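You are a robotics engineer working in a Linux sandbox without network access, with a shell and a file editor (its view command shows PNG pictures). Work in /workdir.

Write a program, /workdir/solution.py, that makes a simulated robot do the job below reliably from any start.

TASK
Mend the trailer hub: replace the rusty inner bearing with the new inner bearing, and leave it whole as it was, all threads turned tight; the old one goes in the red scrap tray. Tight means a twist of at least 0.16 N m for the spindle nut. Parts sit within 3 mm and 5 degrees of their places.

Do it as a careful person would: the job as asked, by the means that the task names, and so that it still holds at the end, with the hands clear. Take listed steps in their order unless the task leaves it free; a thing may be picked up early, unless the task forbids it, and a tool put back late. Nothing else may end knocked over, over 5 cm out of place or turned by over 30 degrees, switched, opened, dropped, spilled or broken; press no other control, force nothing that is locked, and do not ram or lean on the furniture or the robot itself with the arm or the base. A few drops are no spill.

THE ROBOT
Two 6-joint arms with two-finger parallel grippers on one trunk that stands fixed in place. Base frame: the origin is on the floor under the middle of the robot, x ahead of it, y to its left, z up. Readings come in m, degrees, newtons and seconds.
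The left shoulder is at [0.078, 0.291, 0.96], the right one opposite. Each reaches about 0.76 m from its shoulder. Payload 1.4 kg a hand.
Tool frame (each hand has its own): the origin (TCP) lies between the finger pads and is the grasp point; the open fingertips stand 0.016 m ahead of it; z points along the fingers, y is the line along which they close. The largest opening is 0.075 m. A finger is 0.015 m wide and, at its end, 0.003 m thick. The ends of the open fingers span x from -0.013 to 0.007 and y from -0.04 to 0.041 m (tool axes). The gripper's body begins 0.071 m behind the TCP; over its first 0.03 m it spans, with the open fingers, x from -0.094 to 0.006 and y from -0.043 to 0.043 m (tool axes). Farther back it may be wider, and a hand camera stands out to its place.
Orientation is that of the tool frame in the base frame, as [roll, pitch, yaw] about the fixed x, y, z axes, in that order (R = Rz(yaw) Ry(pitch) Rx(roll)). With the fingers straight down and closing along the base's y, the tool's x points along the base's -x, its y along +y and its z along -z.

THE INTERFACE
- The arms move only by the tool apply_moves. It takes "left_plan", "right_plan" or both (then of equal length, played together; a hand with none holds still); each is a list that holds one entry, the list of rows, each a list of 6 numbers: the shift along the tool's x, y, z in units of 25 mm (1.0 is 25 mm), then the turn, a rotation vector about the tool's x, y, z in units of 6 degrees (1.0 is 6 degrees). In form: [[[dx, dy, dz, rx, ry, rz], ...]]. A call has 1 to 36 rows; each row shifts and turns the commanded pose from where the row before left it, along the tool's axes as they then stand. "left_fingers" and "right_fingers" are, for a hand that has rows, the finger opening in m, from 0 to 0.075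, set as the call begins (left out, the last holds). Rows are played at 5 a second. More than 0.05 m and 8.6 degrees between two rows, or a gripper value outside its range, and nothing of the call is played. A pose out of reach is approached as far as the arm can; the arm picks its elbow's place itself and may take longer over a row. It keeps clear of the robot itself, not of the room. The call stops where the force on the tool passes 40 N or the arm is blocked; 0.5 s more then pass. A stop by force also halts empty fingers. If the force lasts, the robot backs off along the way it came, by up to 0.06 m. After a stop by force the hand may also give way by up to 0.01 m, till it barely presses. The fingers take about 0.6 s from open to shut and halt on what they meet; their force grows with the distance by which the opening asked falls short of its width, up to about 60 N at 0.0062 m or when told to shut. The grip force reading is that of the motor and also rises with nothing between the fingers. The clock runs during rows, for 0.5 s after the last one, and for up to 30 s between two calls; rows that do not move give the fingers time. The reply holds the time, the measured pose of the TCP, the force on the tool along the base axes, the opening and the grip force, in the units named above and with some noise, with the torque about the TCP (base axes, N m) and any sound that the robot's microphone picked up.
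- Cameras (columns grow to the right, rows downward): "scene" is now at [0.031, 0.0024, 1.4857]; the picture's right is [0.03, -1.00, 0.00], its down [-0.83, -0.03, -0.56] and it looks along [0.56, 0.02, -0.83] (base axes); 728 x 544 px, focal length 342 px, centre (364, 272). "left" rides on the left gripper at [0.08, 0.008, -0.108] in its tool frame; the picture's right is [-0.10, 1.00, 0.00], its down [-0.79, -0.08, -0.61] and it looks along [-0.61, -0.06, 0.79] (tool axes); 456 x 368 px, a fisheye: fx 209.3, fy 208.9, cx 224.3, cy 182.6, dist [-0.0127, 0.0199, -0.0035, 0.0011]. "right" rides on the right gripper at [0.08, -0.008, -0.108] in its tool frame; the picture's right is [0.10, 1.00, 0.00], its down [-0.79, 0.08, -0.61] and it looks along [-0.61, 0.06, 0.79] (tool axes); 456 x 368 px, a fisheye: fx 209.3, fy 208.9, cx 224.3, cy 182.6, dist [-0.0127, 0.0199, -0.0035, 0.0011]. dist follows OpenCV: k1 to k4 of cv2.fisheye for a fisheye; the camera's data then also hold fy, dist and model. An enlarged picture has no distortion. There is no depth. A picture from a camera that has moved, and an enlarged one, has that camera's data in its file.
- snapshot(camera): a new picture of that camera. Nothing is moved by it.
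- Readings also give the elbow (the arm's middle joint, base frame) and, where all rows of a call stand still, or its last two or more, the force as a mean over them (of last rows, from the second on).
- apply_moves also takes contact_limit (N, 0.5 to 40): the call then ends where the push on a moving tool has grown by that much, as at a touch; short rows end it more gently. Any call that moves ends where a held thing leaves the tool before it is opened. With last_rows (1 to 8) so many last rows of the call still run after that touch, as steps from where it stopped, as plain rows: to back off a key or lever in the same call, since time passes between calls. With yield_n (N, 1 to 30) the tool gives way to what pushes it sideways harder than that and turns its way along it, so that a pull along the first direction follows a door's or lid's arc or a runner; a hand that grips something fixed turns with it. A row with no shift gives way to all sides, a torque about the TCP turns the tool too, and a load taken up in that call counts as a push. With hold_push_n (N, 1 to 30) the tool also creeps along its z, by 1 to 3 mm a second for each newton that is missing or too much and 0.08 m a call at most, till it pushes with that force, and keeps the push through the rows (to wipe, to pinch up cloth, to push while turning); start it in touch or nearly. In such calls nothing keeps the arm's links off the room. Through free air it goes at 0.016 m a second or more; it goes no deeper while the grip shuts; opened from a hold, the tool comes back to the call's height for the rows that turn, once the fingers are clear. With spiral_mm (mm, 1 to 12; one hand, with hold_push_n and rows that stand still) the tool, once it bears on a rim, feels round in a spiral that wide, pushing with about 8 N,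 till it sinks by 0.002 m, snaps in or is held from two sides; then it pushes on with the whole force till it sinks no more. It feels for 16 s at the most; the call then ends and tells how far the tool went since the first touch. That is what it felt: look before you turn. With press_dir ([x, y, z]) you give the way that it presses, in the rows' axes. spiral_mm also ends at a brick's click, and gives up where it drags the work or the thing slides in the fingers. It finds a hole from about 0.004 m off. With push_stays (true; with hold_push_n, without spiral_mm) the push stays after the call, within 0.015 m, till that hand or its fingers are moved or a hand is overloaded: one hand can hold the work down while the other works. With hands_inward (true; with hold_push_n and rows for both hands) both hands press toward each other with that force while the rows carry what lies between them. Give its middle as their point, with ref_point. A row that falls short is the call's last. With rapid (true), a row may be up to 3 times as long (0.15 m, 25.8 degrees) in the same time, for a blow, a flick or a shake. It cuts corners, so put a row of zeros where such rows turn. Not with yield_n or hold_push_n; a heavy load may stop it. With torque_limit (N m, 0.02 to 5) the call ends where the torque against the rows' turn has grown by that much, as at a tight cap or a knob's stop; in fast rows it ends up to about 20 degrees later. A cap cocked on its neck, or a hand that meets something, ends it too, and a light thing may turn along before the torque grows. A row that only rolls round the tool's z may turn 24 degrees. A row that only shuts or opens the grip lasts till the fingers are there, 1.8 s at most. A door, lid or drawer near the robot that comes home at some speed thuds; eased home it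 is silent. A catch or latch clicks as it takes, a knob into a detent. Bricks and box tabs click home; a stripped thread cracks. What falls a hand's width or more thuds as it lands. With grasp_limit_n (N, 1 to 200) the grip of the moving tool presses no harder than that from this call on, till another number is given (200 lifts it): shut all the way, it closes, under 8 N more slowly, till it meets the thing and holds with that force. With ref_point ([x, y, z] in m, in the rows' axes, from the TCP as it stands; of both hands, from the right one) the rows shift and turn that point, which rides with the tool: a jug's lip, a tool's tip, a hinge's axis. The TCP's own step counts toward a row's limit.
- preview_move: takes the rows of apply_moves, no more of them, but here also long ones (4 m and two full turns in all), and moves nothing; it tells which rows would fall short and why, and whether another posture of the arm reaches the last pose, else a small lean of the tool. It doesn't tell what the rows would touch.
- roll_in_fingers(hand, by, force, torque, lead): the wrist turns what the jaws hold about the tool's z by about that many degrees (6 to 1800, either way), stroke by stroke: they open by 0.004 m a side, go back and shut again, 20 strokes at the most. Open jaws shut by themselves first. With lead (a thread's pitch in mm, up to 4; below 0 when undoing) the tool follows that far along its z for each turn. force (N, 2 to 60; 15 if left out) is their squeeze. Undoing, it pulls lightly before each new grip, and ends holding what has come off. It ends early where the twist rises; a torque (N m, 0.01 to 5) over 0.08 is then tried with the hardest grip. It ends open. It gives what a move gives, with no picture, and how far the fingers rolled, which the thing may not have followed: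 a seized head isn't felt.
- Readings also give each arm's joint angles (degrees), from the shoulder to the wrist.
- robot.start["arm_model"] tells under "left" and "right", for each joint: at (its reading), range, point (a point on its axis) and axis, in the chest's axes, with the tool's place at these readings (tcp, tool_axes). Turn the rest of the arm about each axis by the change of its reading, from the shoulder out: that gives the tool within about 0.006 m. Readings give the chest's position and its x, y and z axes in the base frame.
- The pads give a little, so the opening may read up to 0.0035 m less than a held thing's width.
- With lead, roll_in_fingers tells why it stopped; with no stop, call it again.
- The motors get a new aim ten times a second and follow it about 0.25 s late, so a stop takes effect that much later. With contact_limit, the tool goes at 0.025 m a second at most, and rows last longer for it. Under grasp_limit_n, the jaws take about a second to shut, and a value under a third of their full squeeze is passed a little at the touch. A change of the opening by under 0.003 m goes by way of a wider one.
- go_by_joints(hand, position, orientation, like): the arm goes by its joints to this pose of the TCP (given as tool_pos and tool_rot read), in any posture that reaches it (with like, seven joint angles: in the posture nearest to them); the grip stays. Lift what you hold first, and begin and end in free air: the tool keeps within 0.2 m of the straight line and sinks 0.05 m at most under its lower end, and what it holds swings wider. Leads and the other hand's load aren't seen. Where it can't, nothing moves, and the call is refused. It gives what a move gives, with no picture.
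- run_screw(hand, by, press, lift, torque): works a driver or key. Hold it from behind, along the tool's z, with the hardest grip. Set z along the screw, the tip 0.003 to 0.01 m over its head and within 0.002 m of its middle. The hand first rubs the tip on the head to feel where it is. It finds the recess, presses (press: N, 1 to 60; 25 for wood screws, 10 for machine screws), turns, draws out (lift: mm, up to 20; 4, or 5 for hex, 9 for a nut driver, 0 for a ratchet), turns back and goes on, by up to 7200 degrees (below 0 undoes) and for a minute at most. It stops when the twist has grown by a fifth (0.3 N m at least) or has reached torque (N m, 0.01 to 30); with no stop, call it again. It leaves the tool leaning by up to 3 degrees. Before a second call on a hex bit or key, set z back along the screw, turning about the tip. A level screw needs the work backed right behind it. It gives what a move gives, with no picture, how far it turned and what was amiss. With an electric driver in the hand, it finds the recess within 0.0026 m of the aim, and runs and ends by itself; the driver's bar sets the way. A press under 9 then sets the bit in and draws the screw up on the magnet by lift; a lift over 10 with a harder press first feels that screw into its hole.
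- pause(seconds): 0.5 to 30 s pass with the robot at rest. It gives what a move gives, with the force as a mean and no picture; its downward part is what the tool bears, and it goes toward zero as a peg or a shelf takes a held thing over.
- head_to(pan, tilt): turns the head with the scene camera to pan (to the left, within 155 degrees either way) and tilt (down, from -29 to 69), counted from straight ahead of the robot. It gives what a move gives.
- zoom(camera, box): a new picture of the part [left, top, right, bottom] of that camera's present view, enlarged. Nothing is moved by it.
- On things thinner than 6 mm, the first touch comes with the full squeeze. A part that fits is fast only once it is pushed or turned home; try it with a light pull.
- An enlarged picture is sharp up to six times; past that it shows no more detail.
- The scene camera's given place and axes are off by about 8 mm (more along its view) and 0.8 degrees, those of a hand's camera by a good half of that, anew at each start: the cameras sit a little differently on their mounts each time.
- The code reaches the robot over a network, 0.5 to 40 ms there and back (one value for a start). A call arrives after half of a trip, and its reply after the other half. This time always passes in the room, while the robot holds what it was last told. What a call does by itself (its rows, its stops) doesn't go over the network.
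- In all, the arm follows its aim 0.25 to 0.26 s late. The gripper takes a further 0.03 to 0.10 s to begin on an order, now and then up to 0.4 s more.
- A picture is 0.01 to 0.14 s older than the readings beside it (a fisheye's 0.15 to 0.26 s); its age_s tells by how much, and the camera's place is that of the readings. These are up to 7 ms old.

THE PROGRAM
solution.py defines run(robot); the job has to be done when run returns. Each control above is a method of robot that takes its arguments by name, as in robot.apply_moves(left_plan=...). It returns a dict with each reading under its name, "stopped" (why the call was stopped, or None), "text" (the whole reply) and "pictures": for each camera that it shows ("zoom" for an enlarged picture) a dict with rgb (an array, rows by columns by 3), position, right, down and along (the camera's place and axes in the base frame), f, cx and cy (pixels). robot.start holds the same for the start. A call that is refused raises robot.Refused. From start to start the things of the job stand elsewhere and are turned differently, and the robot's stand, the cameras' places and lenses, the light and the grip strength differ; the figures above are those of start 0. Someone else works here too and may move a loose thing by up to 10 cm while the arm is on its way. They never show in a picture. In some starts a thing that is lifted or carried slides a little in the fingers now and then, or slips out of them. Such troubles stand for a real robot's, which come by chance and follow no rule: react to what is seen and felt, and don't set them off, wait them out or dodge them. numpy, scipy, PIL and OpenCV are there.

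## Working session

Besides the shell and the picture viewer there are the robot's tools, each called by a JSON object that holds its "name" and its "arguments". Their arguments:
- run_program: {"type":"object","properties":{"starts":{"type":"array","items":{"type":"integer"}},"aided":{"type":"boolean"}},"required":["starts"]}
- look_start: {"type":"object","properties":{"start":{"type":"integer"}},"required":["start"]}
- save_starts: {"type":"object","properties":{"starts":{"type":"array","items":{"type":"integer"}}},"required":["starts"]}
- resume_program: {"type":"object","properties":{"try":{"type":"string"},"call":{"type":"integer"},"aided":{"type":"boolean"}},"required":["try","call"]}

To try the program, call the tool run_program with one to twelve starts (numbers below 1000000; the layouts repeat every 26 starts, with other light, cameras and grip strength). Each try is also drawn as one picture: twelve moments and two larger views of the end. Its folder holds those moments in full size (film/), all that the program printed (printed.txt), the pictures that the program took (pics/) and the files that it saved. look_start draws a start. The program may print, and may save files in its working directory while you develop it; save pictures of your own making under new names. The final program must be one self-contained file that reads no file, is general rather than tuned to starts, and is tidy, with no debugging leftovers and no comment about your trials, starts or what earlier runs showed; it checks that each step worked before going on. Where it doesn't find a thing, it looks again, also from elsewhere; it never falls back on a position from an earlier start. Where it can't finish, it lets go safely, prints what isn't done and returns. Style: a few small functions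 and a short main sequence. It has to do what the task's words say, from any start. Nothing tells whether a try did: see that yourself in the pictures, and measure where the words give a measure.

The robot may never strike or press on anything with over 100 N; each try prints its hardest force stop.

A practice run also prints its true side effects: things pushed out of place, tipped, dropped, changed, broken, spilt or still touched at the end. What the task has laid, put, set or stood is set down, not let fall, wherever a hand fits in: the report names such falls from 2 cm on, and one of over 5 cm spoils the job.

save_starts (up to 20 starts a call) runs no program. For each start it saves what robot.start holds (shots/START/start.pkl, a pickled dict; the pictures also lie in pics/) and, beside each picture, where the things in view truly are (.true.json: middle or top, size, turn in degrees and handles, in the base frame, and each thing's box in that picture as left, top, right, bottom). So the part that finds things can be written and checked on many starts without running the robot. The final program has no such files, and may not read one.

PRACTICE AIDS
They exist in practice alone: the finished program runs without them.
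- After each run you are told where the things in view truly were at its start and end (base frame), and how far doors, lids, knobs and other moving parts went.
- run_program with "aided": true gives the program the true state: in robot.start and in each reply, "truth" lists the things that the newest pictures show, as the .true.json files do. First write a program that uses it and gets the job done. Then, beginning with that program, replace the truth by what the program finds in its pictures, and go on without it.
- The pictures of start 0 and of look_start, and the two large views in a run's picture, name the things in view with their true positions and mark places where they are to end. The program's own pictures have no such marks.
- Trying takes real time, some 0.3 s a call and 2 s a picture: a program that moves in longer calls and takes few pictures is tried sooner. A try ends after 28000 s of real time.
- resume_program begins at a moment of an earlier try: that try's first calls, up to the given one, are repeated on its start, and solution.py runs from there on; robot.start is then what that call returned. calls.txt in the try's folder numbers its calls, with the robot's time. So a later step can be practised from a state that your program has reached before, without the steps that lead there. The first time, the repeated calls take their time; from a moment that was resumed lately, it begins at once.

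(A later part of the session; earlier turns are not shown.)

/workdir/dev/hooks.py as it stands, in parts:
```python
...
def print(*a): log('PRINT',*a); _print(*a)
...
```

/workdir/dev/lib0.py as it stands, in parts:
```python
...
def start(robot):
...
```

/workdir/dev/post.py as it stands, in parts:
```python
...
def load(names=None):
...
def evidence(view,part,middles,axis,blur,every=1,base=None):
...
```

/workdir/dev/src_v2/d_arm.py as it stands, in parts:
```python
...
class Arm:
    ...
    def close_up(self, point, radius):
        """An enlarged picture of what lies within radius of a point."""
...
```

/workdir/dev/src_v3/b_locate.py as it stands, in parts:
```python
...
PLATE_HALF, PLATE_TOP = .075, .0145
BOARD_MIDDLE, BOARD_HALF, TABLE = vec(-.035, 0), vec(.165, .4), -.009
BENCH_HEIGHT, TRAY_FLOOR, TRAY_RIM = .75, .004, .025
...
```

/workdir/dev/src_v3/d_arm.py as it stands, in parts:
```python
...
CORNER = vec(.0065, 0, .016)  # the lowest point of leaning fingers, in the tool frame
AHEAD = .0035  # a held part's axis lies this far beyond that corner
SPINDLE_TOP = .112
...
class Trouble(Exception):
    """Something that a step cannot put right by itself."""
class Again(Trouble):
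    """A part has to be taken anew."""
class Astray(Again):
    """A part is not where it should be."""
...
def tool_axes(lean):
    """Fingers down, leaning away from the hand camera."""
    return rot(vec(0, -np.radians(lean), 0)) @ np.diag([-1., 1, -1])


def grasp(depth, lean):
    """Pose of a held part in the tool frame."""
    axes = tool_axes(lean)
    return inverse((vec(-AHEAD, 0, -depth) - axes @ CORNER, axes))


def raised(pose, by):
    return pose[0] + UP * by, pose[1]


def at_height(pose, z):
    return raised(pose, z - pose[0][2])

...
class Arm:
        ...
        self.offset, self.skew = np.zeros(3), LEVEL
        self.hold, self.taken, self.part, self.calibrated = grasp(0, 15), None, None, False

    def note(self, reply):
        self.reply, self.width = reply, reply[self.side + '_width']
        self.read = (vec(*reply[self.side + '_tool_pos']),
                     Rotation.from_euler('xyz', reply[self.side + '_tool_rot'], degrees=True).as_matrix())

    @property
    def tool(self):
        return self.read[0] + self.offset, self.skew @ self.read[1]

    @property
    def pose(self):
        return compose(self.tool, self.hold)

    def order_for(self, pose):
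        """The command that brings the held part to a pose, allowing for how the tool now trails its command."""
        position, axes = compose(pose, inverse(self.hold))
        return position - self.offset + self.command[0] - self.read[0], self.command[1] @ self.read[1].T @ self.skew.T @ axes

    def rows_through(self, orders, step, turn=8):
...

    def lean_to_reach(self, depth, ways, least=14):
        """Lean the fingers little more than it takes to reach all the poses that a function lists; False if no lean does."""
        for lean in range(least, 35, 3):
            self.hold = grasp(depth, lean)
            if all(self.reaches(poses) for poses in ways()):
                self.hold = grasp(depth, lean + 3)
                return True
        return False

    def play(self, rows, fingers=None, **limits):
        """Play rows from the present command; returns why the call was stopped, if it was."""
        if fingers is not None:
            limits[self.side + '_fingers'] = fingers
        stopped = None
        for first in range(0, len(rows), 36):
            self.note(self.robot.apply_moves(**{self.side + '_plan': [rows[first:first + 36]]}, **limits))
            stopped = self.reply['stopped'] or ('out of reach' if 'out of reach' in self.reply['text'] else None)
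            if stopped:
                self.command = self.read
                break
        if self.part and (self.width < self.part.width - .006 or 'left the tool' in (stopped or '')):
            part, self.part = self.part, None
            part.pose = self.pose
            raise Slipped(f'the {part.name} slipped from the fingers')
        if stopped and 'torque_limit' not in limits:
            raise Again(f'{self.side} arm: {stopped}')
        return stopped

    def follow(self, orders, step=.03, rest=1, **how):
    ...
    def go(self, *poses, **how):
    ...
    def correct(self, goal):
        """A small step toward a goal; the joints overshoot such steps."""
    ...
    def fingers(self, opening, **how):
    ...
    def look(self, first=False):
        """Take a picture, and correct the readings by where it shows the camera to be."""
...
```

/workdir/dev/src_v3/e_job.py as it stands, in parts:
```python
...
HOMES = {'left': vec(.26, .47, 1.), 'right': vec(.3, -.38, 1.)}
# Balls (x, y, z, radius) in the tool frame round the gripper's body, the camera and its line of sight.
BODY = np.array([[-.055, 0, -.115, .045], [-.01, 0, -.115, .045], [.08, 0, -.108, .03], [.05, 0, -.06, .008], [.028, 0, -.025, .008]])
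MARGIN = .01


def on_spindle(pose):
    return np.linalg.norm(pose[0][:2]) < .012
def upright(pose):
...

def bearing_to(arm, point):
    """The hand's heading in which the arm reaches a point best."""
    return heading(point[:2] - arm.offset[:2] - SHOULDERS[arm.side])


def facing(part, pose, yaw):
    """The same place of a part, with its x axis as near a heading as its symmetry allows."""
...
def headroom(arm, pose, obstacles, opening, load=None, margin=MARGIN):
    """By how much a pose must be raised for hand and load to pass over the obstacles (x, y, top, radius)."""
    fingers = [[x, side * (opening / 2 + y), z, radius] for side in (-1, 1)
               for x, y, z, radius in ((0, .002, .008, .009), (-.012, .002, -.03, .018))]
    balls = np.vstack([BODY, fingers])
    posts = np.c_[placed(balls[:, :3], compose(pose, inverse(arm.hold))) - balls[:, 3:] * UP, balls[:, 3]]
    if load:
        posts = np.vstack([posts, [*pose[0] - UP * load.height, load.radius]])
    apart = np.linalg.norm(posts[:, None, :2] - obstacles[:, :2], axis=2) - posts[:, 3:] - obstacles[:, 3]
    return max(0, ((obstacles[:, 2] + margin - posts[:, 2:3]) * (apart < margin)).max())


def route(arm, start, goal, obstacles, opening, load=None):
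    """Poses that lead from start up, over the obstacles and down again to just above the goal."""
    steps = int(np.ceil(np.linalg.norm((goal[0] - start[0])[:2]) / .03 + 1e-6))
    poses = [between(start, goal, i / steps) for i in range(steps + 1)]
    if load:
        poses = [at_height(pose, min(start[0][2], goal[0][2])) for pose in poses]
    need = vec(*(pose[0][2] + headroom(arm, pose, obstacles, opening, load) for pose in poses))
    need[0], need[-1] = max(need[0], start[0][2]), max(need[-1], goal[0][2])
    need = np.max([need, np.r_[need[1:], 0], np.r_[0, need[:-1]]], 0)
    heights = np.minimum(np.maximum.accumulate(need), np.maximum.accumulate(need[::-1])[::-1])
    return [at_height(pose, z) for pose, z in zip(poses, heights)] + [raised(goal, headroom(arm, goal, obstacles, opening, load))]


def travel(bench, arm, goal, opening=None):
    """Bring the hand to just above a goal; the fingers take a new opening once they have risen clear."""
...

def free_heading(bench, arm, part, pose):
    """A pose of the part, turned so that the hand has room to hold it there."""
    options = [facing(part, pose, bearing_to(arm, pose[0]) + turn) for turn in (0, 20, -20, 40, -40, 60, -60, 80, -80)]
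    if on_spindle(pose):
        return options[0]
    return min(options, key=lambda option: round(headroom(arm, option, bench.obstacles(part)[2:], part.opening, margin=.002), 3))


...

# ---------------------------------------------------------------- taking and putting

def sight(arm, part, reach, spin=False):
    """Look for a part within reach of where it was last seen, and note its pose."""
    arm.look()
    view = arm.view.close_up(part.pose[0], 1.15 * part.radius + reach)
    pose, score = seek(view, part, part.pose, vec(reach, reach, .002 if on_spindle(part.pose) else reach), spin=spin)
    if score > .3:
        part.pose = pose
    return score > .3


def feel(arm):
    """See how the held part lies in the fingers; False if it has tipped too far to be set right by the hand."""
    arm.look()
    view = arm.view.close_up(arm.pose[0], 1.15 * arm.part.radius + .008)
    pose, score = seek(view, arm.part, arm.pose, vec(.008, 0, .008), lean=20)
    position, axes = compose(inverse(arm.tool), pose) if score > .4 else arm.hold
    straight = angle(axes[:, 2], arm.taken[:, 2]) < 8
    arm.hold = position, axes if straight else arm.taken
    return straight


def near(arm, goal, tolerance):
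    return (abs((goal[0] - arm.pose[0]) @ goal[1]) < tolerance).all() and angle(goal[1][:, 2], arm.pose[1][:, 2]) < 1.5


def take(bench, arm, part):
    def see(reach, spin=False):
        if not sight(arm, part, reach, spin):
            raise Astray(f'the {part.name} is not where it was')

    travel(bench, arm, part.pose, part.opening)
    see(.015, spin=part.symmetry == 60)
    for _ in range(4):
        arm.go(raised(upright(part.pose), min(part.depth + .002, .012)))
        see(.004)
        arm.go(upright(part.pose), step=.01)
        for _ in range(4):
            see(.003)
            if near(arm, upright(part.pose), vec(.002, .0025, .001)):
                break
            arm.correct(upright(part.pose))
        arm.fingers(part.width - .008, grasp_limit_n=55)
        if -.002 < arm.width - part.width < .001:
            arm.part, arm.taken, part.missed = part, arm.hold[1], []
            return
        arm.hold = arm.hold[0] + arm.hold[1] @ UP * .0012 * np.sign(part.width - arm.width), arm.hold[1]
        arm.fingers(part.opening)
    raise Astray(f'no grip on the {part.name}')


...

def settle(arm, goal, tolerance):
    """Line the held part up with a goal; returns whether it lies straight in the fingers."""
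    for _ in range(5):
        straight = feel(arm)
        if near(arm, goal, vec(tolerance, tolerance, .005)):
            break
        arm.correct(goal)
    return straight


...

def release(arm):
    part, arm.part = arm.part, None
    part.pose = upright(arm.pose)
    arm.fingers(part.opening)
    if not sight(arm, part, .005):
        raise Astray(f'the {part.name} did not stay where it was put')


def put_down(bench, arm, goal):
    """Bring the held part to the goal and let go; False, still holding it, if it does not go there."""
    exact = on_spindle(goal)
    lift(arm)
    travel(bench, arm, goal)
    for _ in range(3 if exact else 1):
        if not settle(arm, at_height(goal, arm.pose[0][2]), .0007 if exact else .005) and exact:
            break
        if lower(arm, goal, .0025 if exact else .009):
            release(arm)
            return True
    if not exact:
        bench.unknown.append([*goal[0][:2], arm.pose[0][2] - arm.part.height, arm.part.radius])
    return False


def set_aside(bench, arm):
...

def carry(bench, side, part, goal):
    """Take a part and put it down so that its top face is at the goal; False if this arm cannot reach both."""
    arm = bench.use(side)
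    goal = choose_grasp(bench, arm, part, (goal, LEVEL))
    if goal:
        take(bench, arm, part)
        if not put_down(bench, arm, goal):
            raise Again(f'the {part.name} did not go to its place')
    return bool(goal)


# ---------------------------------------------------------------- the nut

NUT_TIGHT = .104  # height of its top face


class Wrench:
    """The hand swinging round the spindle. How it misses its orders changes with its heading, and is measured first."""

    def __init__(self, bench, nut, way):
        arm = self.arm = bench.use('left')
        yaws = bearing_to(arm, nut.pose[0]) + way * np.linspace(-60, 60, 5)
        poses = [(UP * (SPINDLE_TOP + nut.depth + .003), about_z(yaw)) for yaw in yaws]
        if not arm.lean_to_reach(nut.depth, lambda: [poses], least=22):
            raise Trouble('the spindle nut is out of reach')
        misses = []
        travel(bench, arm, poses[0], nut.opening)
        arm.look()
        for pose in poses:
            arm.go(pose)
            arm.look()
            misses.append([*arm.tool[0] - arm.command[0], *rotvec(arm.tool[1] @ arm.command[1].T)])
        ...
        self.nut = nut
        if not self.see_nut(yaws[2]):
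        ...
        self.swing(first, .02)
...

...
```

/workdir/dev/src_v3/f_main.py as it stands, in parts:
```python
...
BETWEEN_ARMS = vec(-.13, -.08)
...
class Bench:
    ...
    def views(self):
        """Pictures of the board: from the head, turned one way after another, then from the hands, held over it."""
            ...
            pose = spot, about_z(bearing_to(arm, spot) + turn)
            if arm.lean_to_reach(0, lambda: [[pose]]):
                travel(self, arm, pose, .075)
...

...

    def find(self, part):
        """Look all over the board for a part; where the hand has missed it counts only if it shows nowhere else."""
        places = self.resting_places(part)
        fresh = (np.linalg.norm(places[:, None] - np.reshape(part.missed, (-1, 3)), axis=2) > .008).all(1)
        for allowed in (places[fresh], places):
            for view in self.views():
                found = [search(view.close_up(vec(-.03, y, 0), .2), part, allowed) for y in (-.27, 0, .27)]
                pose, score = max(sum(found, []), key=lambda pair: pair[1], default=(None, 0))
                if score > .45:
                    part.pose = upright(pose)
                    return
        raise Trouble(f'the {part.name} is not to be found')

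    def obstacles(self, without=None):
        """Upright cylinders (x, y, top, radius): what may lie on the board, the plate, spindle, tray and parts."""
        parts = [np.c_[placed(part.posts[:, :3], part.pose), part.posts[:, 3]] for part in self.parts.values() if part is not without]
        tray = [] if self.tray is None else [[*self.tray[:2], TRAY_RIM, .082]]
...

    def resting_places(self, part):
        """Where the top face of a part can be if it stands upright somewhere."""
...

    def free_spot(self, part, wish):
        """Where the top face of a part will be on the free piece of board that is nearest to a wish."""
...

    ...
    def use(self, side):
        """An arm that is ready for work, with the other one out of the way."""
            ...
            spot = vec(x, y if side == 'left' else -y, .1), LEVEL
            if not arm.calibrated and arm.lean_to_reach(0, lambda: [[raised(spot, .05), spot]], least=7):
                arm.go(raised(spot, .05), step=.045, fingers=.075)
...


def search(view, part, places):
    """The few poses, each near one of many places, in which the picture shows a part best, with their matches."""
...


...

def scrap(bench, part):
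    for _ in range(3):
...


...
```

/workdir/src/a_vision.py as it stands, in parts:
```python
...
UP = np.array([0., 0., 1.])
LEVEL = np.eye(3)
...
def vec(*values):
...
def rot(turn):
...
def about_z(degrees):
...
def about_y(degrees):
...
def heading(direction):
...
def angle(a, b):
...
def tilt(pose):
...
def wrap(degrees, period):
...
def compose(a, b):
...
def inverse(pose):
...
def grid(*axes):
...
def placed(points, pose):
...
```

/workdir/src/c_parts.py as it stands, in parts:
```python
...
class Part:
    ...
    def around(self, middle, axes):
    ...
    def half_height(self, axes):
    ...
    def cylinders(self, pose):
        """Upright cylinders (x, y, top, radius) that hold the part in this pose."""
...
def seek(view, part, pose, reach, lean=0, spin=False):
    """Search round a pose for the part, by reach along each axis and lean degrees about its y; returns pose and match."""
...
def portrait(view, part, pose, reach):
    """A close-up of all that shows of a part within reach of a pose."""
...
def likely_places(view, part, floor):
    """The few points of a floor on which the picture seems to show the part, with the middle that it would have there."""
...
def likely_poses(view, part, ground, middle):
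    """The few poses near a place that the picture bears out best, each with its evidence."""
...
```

```bash
cd /workdir && python3 - <<'E'
def sub(f,pairs):
    s=open(f).read()
    for a,b in pairs:
        if isinstance(a,tuple):
            i=s.index(a[0]); j=s.index(a[1],i); s=s[:i]+b+s[j:]; continue
        assert s.count(a)==1,(f,a,s.count(a))
        s=s.replace(a,b)
    open(f,'w').write(s)
sub('src/d_arm.py',[
("axes = tool_axes(lean)\n    return inverse((vec(-AHEAD, 0, -depth) - axes @ CORNER, axes))\n",
 '''axes = tool_axes(lean)
    return inverse((vec(-AHEAD, 0, -depth) - axes @ CORNER, axes))


def middle_grasp(part, slant, lean):
    """Pose in the tool frame of a part that is held by its middle and tilted by slant, away from the hand camera."""
    beyond = min(part.half_height(about_y(slant)) - .004, .004 + part.height / 6)
    return part.around(UP * (CORNER[2] - beyond), tool_axes(lean).T @ about_y(slant))
'''),
("rot(vec(0, -np.radians(lean), 0)) @ np.diag","about_y(-lean) @ np.diag"),
('''    def order_for(self''','''    @property
    def bears(self):
        """Whether the empty hand rests on something."""
        return self.reply[self.side + '_wrist_force'][2] > 7

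    def order_for(self'''),
])
sub('src/e_job.py',[
(("# Balls (x, y, z","MARGIN"),'''# Balls (x, y, z, radius) in the tool frame round the gripper's body, the camera and its line of sight.
BODY = np.array([[-.055, 0, -.115, .045], [-.01, 0, -.115, .045], [-.08, .028, -.083, .018], [-.08, -.028, -.083, .018],
                 [.08, 0, -.108, .03], [.05, 0, -.06, .008], [.028, 0, -.025, .008]])
'''),
('''def bearing_to(''','''def steadied(pose):
    return upright(pose) if tilt(pose) < 8 else pose


def bearing_to('''),
("((0, .002, .008, .009), (-.012, .002, -.03, .018))]","((0, .002, .008, .009), (-.012, .002, -.03, .018), (-.047, .002, -.045, .014))]"),
('''        posts = np.vstack([posts, [*pose[0] - UP * load.height, load.radius]])
''','''        x, y, top, radius = load.cylinders(pose)[0]
        posts = np.vstack([posts, [x, y, top - 2 * load.half_height(pose[1]), max(radius, load.radius)]])
'''),
('''    steps = int(np.ceil(np.linalg.norm((goal[0] - start[0])[:2]) / .03 + 1e-6))
''','''    steps = int(max(np.linalg.norm((goal[0] - start[0])[:2]) / .03, angle(start[1][:, 2], goal[1][:, 2]) / 20)) + 1
'''),
(("def free_heading","# ---------------------------------------------------------------- taking"),
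'''def crowding(bench, arm, part, pose):
    """How far other things stand in the way of the hand that holds a part in this pose."""
    return round(headroom(arm, pose, bench.obstacles(part)[2:], part.opening, margin=.002), 3)


def free_heading(bench, arm, part, pose, rank=0):
    """A pose of the part, turned so that the hand has room to hold it there; a higher rank gives a lesser choice."""
    options = [facing(part, pose, bearing_to(arm, pose[0]) + turn) for turn in (0, 20, -20, 40, -40, 60, -60, 80, -80)]
    return sorted(options, key=lambda option: 0 if on_spindle(pose) else crowding(bench, arm, part, option))[rank % len(options)]


def can_carry(bench, arm, part, pick, place):
    return (arm.reaches([*route(arm, arm.pose, pick, bench.obstacles(), part.opening)[1:], pick])
            and arm.reaches([*route(arm, pick, place, bench.obstacles(part), part.width, part), place]))


def choose_grasp(bench, arm, part, goal):
    """Choose how to hold the part on its way to the goal; returns the goal as held, or None if out of reach."""
    def ends():
        return free_heading(bench, arm, part, part.pose, rank), free_heading(bench, arm, part, goal)

    for rank in (part.balks, 0, 1, 2):
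        if arm.lean_to_reach(part.depth, lambda: can_carry(bench, arm, part, *ends())):
            part.pose, place = ends()
            return place
    return None


def turning_grasps(part):
    """The ways (pose, slant, lean, lean at the end) to take a fallen part by its middle and tip it toward upright."""
    if tilt(part.pose) > 160:
        lies = [(yaw, slant) for yaw in range(-180, 180, 30) for slant in (180, -180)]
    else:
        lies = [(heading(side * part.pose[1][:, 2]), side * tilt(part.pose)) for side in (1, -1)]
    return [(part.around(part.middle(part.pose), about_z(yaw) @ about_y(slant)), slant, lean, np.clip(lean + slant, *LEANS))
            for yaw, slant in lies for lean in np.linspace(*LEANS, 7)]


def turning_places(bench, arm, part, slant, lean):
    """Poses in which a part can be set down with this slant and lean, with room to take it again the other way."""
    axes, places = about_y(slant), []
    for wish in TURNING_SPOTS[arm.side]:
        middle = vec(*bench.free_spot(part, wish)[:2], part.half_height(axes))
        for turn in (80, -80, 55, -55, 20, -20):
            place, room = part.around(middle, about_z(bearing_to(arm, middle) + turn) @ axes), []
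            for each in (lean, -lean):
                arm.hold = middle_grasp(part, slant, each)
                room.append(crowding(bench, arm, part, place))
            places.append((max(room), place))
    return [place for room, place in places if room < .002]


def choose_turn(bench, arm, part):
    """Choose how to hold a fallen part; returns the pose in which to set it down, or None if out of reach."""
    def merit(way):
        pick, slant, lean, last = way
        arm.hold = middle_grasp(part, slant, lean)
        off = abs(wrap(heading(np.cross(pick[1][:, 1], UP)) - bearing_to(arm, pick[0]), 360))
        return off > 115, crowding(bench, arm, part, pick), round(abs(slant + lean - last)), off

    ways = sorted(turning_grasps(part), key=merit)
    for pick, slant, lean, last in ways[part.balks:][:12]:
        places = turning_places(bench, arm, part, slant + lean - last, last)
        arm.hold = middle_grasp(part, slant, lean)
        for place in sorted(places, key=lambda place: angle(place[1][:, 1], pick[1][:, 1]) > 100)[:4]:
            if can_carry(bench, arm, part, pick, place):
                part.pose = pick
                return place
    return None


'''),
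("MARGIN = .01\n","""MARGIN = .01
LEANS = -40, 42  # as far as the hand can lean either way close over the board
TURNING_SPOTS = {'left': [(-.14, .15), (-.14, -.05), (-.14, .27), (0, .22)], 'right': [(-.14, -.3), (-.14, -.15), (0, -.2)]}
"""),
(("def sight(","def near("),'''def sight(arm, part, reach, spin=False):
    """Look for a part within reach of where it was last seen, and note its pose."""
    arm.look()
    reaches = vec(reach, reach, .002 if on_spindle(part.pose) else reach)
    pose, score = seek(portrait(arm.view, part, part.pose, reach), part, part.pose, reaches, spin=spin)
    if score > .21:
        part.pose = pose
    return score > .21


def watch(arm, part, reach, spin=False):
    if not sight(arm, part, reach, spin):
        raise Astray(f'the {part.name} is not where it should be')


def feel(arm):
    """See how the held part lies in the fingers; False if it has tipped too far to be set right by the hand."""
    arm.look()
    pose, score = seek(portrait(arm.view, arm.part, arm.pose, .008), arm.part, arm.pose, vec(.008, 0, .008), lean=20)
    position, axes = compose(inverse(arm.tool), pose) if score > .28 else arm.hold
    straight = angle(axes[:, 2], arm.taken[:, 2]) < 8
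    arm.hold = position, axes if straight else arm.taken
    return straight


'''),
(("def take(","def settle("),'''def close_in(arm, part):
    """Lower the open fingers round a part, till they are in place or rest on something."""
    arm.go(raised(steadied(part.pose), min(part.depth + .002, .012)))
    watch(arm, part, .004)
    for order in [arm.order_for(raised(steadied(part.pose), rise)) for rise in (.005, 0)]:
        if not arm.bears:
            arm.follow([order], rest=0)
    for _ in range(4):
        watch(arm, part, .003)
        if arm.bears or near(arm, steadied(part.pose), vec(.002, .0025, .001)):
            break
        arm.correct(steadied(part.pose))
    if arm.bears and arm.pose[0][2] > part.pose[0][2] + .003:
        part.balks += 1
        arm.go(raised(arm.pose, .012))
        raise Again(f'the fingers have no room round the {part.name}')


def take(bench, arm, part):
    widest = 2 * part.radius if tilt(part.pose) > FALLEN else part.width
    travel(bench, arm, part.pose, part.opening)
    watch(arm, part, .015, spin=part.symmetry == 60)
    for _ in range(4):
        close_in(arm, part)
        arm.fingers(part.width - .008, grasp_limit_n=55)
        if part.width - .003 < arm.width < widest + .001:
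            arm.part, arm.taken, part.missed, part.balks = part, arm.hold[1], [], 0
            return
        arm.hold = arm.hold[0] + arm.hold[1] @ UP * .0012 * np.sign(part.width - arm.width), arm.hold[1]
        arm.fingers(part.opening)
    part.balks += 1
    raise Astray(f'no grip on the {part.name}')


def lift(arm):
    """Raise the held part, if it is on the spindle till it is clear of it."""
    part, pose = arm.part, steadied(arm.pose)
    threaded = on_spindle(pose) and tilt(pose) < FALLEN
    if threaded:
        pose = upright((UP * pose[0][2], pose[1]))
    arm.go(raised(pose, .012), step=.004)
    if threaded:
        arm.go(at_height(pose, SPINDLE_TOP + MARGIN + part.height), step=.02)
    feel(arm)


'''),
(("def release(","def put_down("),'''def release(arm):
    part, arm.part = arm.part, None
    part.pose = steadied(arm.pose)
    arm.fingers(part.opening)


'''),
('''    """Bring the held part to the goal and let go; False, still holding it, if it does not go there."""
    exact = on_spindle(goal)
''','''    """Bring the held part to the goal and let go; False, still holding it, if it does not go there."""
    exact = on_spindle(goal)
'''),
('''arm.pose[0][2] - arm.part.height, arm.part.radius])''','''arm.part.middle(arm.pose)[2] - arm.part.half_height(goal[1]), arm.part.radius])'''),
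(("def carry(","# ---------------------------------------------------------------- the nut"),'''def carry(bench, side, part, goal):
    """Take a part and put it down so that its top face is at the goal; False if this arm cannot reach both."""
    arm = bench.use(side)
    goal = choose_grasp(bench, arm, part, (goal, LEVEL))
    if goal:
        take(bench, arm, part)
        if not put_down(bench, arm, goal):
            raise Again(f'the {part.name} did not go to its place')
        watch(arm, part, .005)
    return bool(goal)


def turn_up(bench, side, part):
    """Set a fallen part on free board, tipped as far toward upright as the hand can; False if this arm cannot reach it."""
    arm = bench.use(side)
    goal = choose_turn(bench, arm, part)
    if goal:
        take(bench, arm, part)
        if not put_down(bench, arm, goal):
            release(arm)
        bench.find(part)
    return bool(goal)


'''),
("lambda: [poses], least=22","lambda: arm.reaches(poses), least=22"),
])
sub('src/d_arm.py',[
(("    def lean_to_reach","    def play"),'''    def lean_to_reach(self, depth, reachable, least=14):
        """Lean the fingers little more than it takes for a test of reach to pass; False if no lean does."""
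        for lean in range(least, 35, 3):
            self.hold = grasp(depth, lean)
            if reachable():
                self.hold = grasp(depth, lean + 3)
                return True
        return False

'''),
])
sub('src/f_main.py',[
("lambda: [[pose]])","lambda: arm.reaches([pose]))"),
("lambda: [[raised(spot, .05), spot]], least=7","lambda: arm.reaches([raised(spot, .05), spot]), least=7"),
(("    def find(self, part)","    def obstacles"),'''    def find(self, part):
        """Look all over the board for a part; a pose in which the hand has missed it counts only if it shows in no other."""
        for missed in (part.missed, []):
            for view in self.views():
                found = [pair for pair in search(view, part, self.floor(part)) if not any(alike(pair[0], pose) for pose in missed)]
                pose, score = max(found, key=lambda pair: pair[1], default=(None, 0))
                if score > 1:
                    part.pose = steadied(pose)
                    if part.symmetry and tilt(pose) < FALLEN:
                        part.pose = steadied(seek(portrait(view, part, pose, .005), part, pose, np.zeros(3), spin=True)[0])
                    return
        raise Trouble(f'the {part.name} is not to be found')

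'''),
("[np.c_[placed(part.posts[:, :3], part.pose), part.posts[:, 3]] for part","[part.cylinders(part.pose) for part"),
(("    def resting_places","    def free_spot"),'''    def floor(self, part):
        """The points on which a part may have come to rest."""
        spots = grid(np.arange(-.26, .2, .003), np.arange(-.48, .48, .003))
        heights = np.where((abs(spots - BOARD_MIDDLE) < BOARD_HALF).all(1), 0, TABLE)
        heights[(abs(spots) < PLATE_HALF).all(1)] = PLATE_TOP
        heights[np.linalg.norm(spots - self.tray[:2], axis=1) < .055] = TRAY_FLOOR
        free = np.ones(len(spots), bool)
        for other in self.parts.values():
            apart = np.linalg.norm(spots - other.pose[0][:2], axis=1)
            if other is not part:
                free &= apart > .015
                if other.name == 'hub':
                    heights = np.select([apart < .036, apart < other.radius], other.pose[0][2] - vec(0, .019), heights)
        seat = np.linalg.norm(spots, axis=1) < .012
        heights[seat] = part.seat - part.height
        return np.c_[spots, heights][free | seat]

'''),
(("def search(","def scrap("),'''def search(view, part, floor):
    """The poses in which a picture seems to show a part on the floor, each with its evidence."""
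    places = [place for y in (-.27, 0, .27) for place in likely_places(view.close_up(vec(-.03, y, 0), .2), part, floor)]
    return [pair for ground, middle in places for pair in likely_poses(view.close_up(middle, 1.8 * part.radius), part, ground, middle)]


def alike(a, b):
    return np.linalg.norm(a[0] - b[0]) < .01 and angle(a[1][:, 2], b[1][:, 2]) < 10


def recover(bench, part, trouble):
    """Set a part down if it is still held and find it again; one lost over the spindle is first sought on its seat."""
    arm = bench.busy
    if arm and arm.part:
        set_aside(bench, arm)
    elif not isinstance(trouble, Astray):
        return
    elif not isinstance(trouble, Slipped):
        part.missed.append(part.pose)
    else:
        lost_at, part.pose = part.pose[0], (UP * part.seat, LEVEL)
        if np.linalg.norm(lost_at[:2]) < .03:
            return
    if arm:
        arm.go(at_height(arm.pose, max(arm.pose[0][2], part.height + .05)), fingers=part.opening)
    bench.find(part)


def bring(bench, part, place):
    """Get a part to the place that a function names, however often it has to be found, turned up, taken anew or passed on."""
    trouble = None
    for _ in range(12):
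        try:
            recover(bench, part, trouble)
            trouble = None
            if tilt(part.pose) > FALLEN:
                moved = any(turn_up(bench, side, part) for side in HOMES)
            else:
                goal = place()
                if any(carry(bench, side, part, goal) for side in HOMES):
                    return
                moved = any(carry(bench, side, part, bench.free_spot(part, BETWEEN_ARMS)) for side in HOMES)
            if not moved:
                raise Astray(f'the {part.name} is out of reach')
        except Again as again:
            trouble = again
            print(trouble)
    raise Trouble(f'the {part.name} keeps going astray')


'''),
])
E
dev/mk.sh final; cat > /tmp/t9.py <<'E'
# find() offline on the fallen set
exec(open('/workdir/dev/post.py').read().split('PROFILE=')[0])
from multiprocessing import Pool
cv2.setNumThreads(1)
def one(x):
    s,name,b,scene,hands,c,tl=x
    if name not in('hub','old'): b.parts['hub'].pose=(UP*.076,LEVEL)
    part=b.parts[name]; t=time.time()
    found=[p for g,m in likely_places(scene,part,b.floor(part)) for p in likely_poses(scene,part,g,m)]
    pose,sc=max(found,key=lambda p:p[1]); m=part.middle(pose)
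    right=max([p[1] for p in found if np.linalg.norm(part.middle(p[0])-c)<.02 and abs(tilt(p[0])-min(tl,180 if part.tips==180 else 180-tl))<12]+[-9])
    wrong=max([p[1] for p in found if np.linalg.norm(part.middle(p[0])-c)>.02]+[-9])
    out=f'{name} {s} {tl}>{tilt(pose):.0f} {(m-c)*1000} ev {sc:.1f} right {right:.1f} wrong {wrong:.1f} {time.time()-t:.0f}s'
    if hands and right==sc:
        pose=steadied(pose)
        if tilt(pose)<FALLEN: pose=facing(part,pose,heading(c-hands[0].pose[0]))
        p2,s2=seek(hands[0],part,pose,vec(.015,.015,.015),spin=name=='nut'); out+=f' | hand {s2:.2f} t{tilt(p2):.0f} {(part.middle(p2)-c)*1000}'
    return out
with Pool(2) as p: print('\n'.join(p.map(one,list(load(sys.argv[1:])))))
E
OMP_NUM_THREADS=1 python3 /tmp/t9.py | sed 's/\[ */[/g;s/  */ /g'
```

```text
1294 solution.py
cap 19 180>0 [2.2 0.7 -1.6] ev 4.0 right 2.9 wrong 0.2 6s
cap 20 52>90 [-1.7 -7.2 -10.1] ev -0.8 right -1.1 wrong -0.9 6s
cap 21 90>89 [-0.4 2.7 -5.4] ev 2.1 right 2.1 wrong -0.2 6s | hand 0.58 t89 [-0.5 0.3 -1.2]
cap 22 180>179 [-0.1 2. -1.8] ev 5.3 right 5.3 wrong 2.1 7s | hand 0.59 t179 [1.5 0.1 -0.5]
cap 23 180>179 [1.2 2.5 -3.5] ev 5.4 right 5.4 wrong 2.0 6s | hand 0.61 t179 [1.5 -0.2 -1. ]
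cap 24 180>179 [-0.5 1.8 -2.1] ev 5.6 right 5.6 wrong 2.5 6s | hand 0.63 t179 [0.9 -0.3 -0.2]
cap 25 90>91 [-2.6 0.9 -4.4] ev 0.8 right 0.8 wrong -0.4 6s | hand 0.42 t92 [1.9 0.7 -2.9]
cap 28 180>179 [-1.2 1.3 -0.2] ev 5.7 right 5.7 wrong 1.2 6s | hand 0.62 t179 [0.9 -0.4 -0.7]
cap 29 90>90 [0.7 3.6 -3.8] ev 2.7 right 2.7 wrong -0.9 6s | hand 0.40 t90 [2.7 2.1 -3.1]
lock 19 0>2 [0.3 1.6 -3.5] ev 3.1 right 3.1 wrong 2.3 3s | hand 0.80 t1 [0.8 0.4 -0.9]
lock 20 0>1 [-0.6 1.8 -2.5] ev 3.4 right 3.4 wrong 2.6 3s | hand 0.74 t1 [0.2 0.4 -0.9]
lock 21 90>89 [-3.5 0.5 -0.7] ev 2.6 right 2.6 wrong 0.2 3s | hand 0.67 t90 [3.2 4.7 -6.8]
lock 22 180>178 [-3.3 0.8 0.8] ev 4.0 right 4.0 wrong 0.1 3s | hand 0.75 t179 [-0.1 0.3 -0. ]
lock 23 180>179 [-0.3 0.9 -3.5] ev 4.5 right 4.5 wrong 0.1 3s | hand 0.78 t179 [1.5 -0.6 -1.3]
lock 24 0>0 [-1.6 1. -0.3] ev 1.9 right 1.9 wrong 0.0 3s | hand 0.42 t2 [4.8 0.8 -4.3]
lock 25 180>94 [2.8 2. 6.6] ev 1.1 right -9.0 wrong 0.7 3s
lock 28 0>3 [-0.4 0.9 -1.9] ev 3.2 right 3.2 wrong 0.1 3s | hand 0.81 t1 [0.9 -1.2 -1.7]
lock 29 90>91 [29.2 12.8 -42.5] ev 2.3 right 1.8 wrong 2.3 3s
nut 19 0>0 [-1.9 0.6 1.2] ev 3.1 right 3.1 wrong 1.0 3s | hand 0.71 t1 [-0.2 -0.5 0.8]
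nut 21 0>1 [-3.7 -0.6 0.7] ev 3.2 right 3.2 wrong -0.1 3s | hand 0.71 t1 [0.6 -0.3 0.6]
nut 22 180>58 [-48.2 -120.5 18.2] ev -0.2 right -9.0 wrong -0.2 3s
nut 23 90>89 [60.2 -74.1 -0.8] ev -0.0 right -9.0 wrong -0.0 3s
nut 24 0>0 [-2.8 -0. 1.2] ev 2.9 right 2.9 wrong -0.5 3s | hand 0.69 t1 [-0.2 -0.1 0.8]
nut 25 90>91 [-3.4 -0.3 1.6] ev 1.9 right 1.9 wrong 1.1 3s | hand 0.56 t91 [-1.1 -0.4 1.8]
nut 28 0>0 [-2.3 -0.1 2.3] ev 3.1 right 3.1 wrong -0.1 3s | hand 0.68 t1 [0.3 -0.7 0.2]
nut 29 90>3 [88.5 44.8 -66.1] ev 1.1 right -9.0 wrong 1.1 3s
washer 19 180>4 [-2.8 -0.7 -0.3] ev 3.9 right 3.9 wrong 1.0 1s | hand 0.82 t0 [0.6 -0.9 -0.6]
washer 21 15>16 [-2.7 0.4 -1.5] ev 4.1 right 4.1 wrong 0.5 1s | hand 0.83 t15 [0.5 0.2 -0.7]
washer 22 15>17 [-2.1 0.2 -1.3] ev 3.9 right 3.9 wrong 0.8 1s | hand 0.82 t15 [1. -0.4 -0.5]
washer 23 0>5 [-2.9 -0.6 0.3] ev 3.6 right 3.6 wrong 0.7 1s | hand 0.82 t0 [0.6 -0.7 -0.6]
washer 24 14>17 [-0.8 1. -3.9] ev 4.2 right 4.2 wrong -0.6 1s | hand 0.82 t15 [-0.1 -0.2 -0.1]
washer 25 0>4 [-2.1 0.4 -2.6] ev 4.3 right 4.3 wrong 0.4 1s | hand 0.85 t0 [0.3 -0.3 -0.3]
washer 28 14>15 [-3.4 -0.6 1.2] ev 4.4 right 4.4 wrong 0.9 1s | hand 0.81 t15 [0.1 -0.9 -0. ]
washer 29 0>5 [-2.2 0.3 -2.4] ev 4.1 right 4.1 wrong 0.6 1s | hand 0.85 t0 [0.8 -0.1 -0.4]
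outer 19 98>151 [113.1 94.2 -4.6] ev 1.1 right -9.0 wrong 1.1 5s
outer 21 7>7 [-0.5 1.3 -2.8] ev 2.1 right 2.1 wrong 1.1 6s | hand 0.53 t6 [1.1 0.2 -0.2]
outer 22 0>0 [-1. 2. -4.] ev 3.7 right 3.7 wrong 1.7 6s | hand 0.70 t0 [0.7 -0.9 -0.2]
outer 23 180>13 [-85.3 -25.5 -52.1] ev 1.3 right -9.0 wrong 1.3 6s
outer 24 0>1 [-1.3 1.1 -1.3] ev 2.0 right 2.0 wrong 1.5 5s | hand 0.55 t0 [0.7 0.1 0.4]
outer 25 24>10 [-34.5 -14.9 -27.4] ev 1.3 right -9.0 wrong 1.3 5s
outer 28 23>14 [-27.2 -12.5 -19. ] ev 1.7 right -9.0 wrong 1.7 5s
outer 29 112>111 [4. 2.4 -9. ] ev 1.6 right 1.6 wrong 1.0 5s | hand 0.62 t112 [0.3 -0.3 1.1]
hub 19 39>30 [31.3 1. -65.3] ev -0.3 right -9.0 wrong -0.3 3s
hub 22 20>16 [-1.2 1.6 -4.6] ev 0.7 right 0.7 wrong -1.1 3s | hand 0.25 t16 [-3.8 0.7 0.3]
old 22 180>179 [-2.1 0.2 -0.2] ev 4.0 right 4.0 wrong 0.3 5s | hand 0.63 t179 [-0.3 -0.3 0.7]
```

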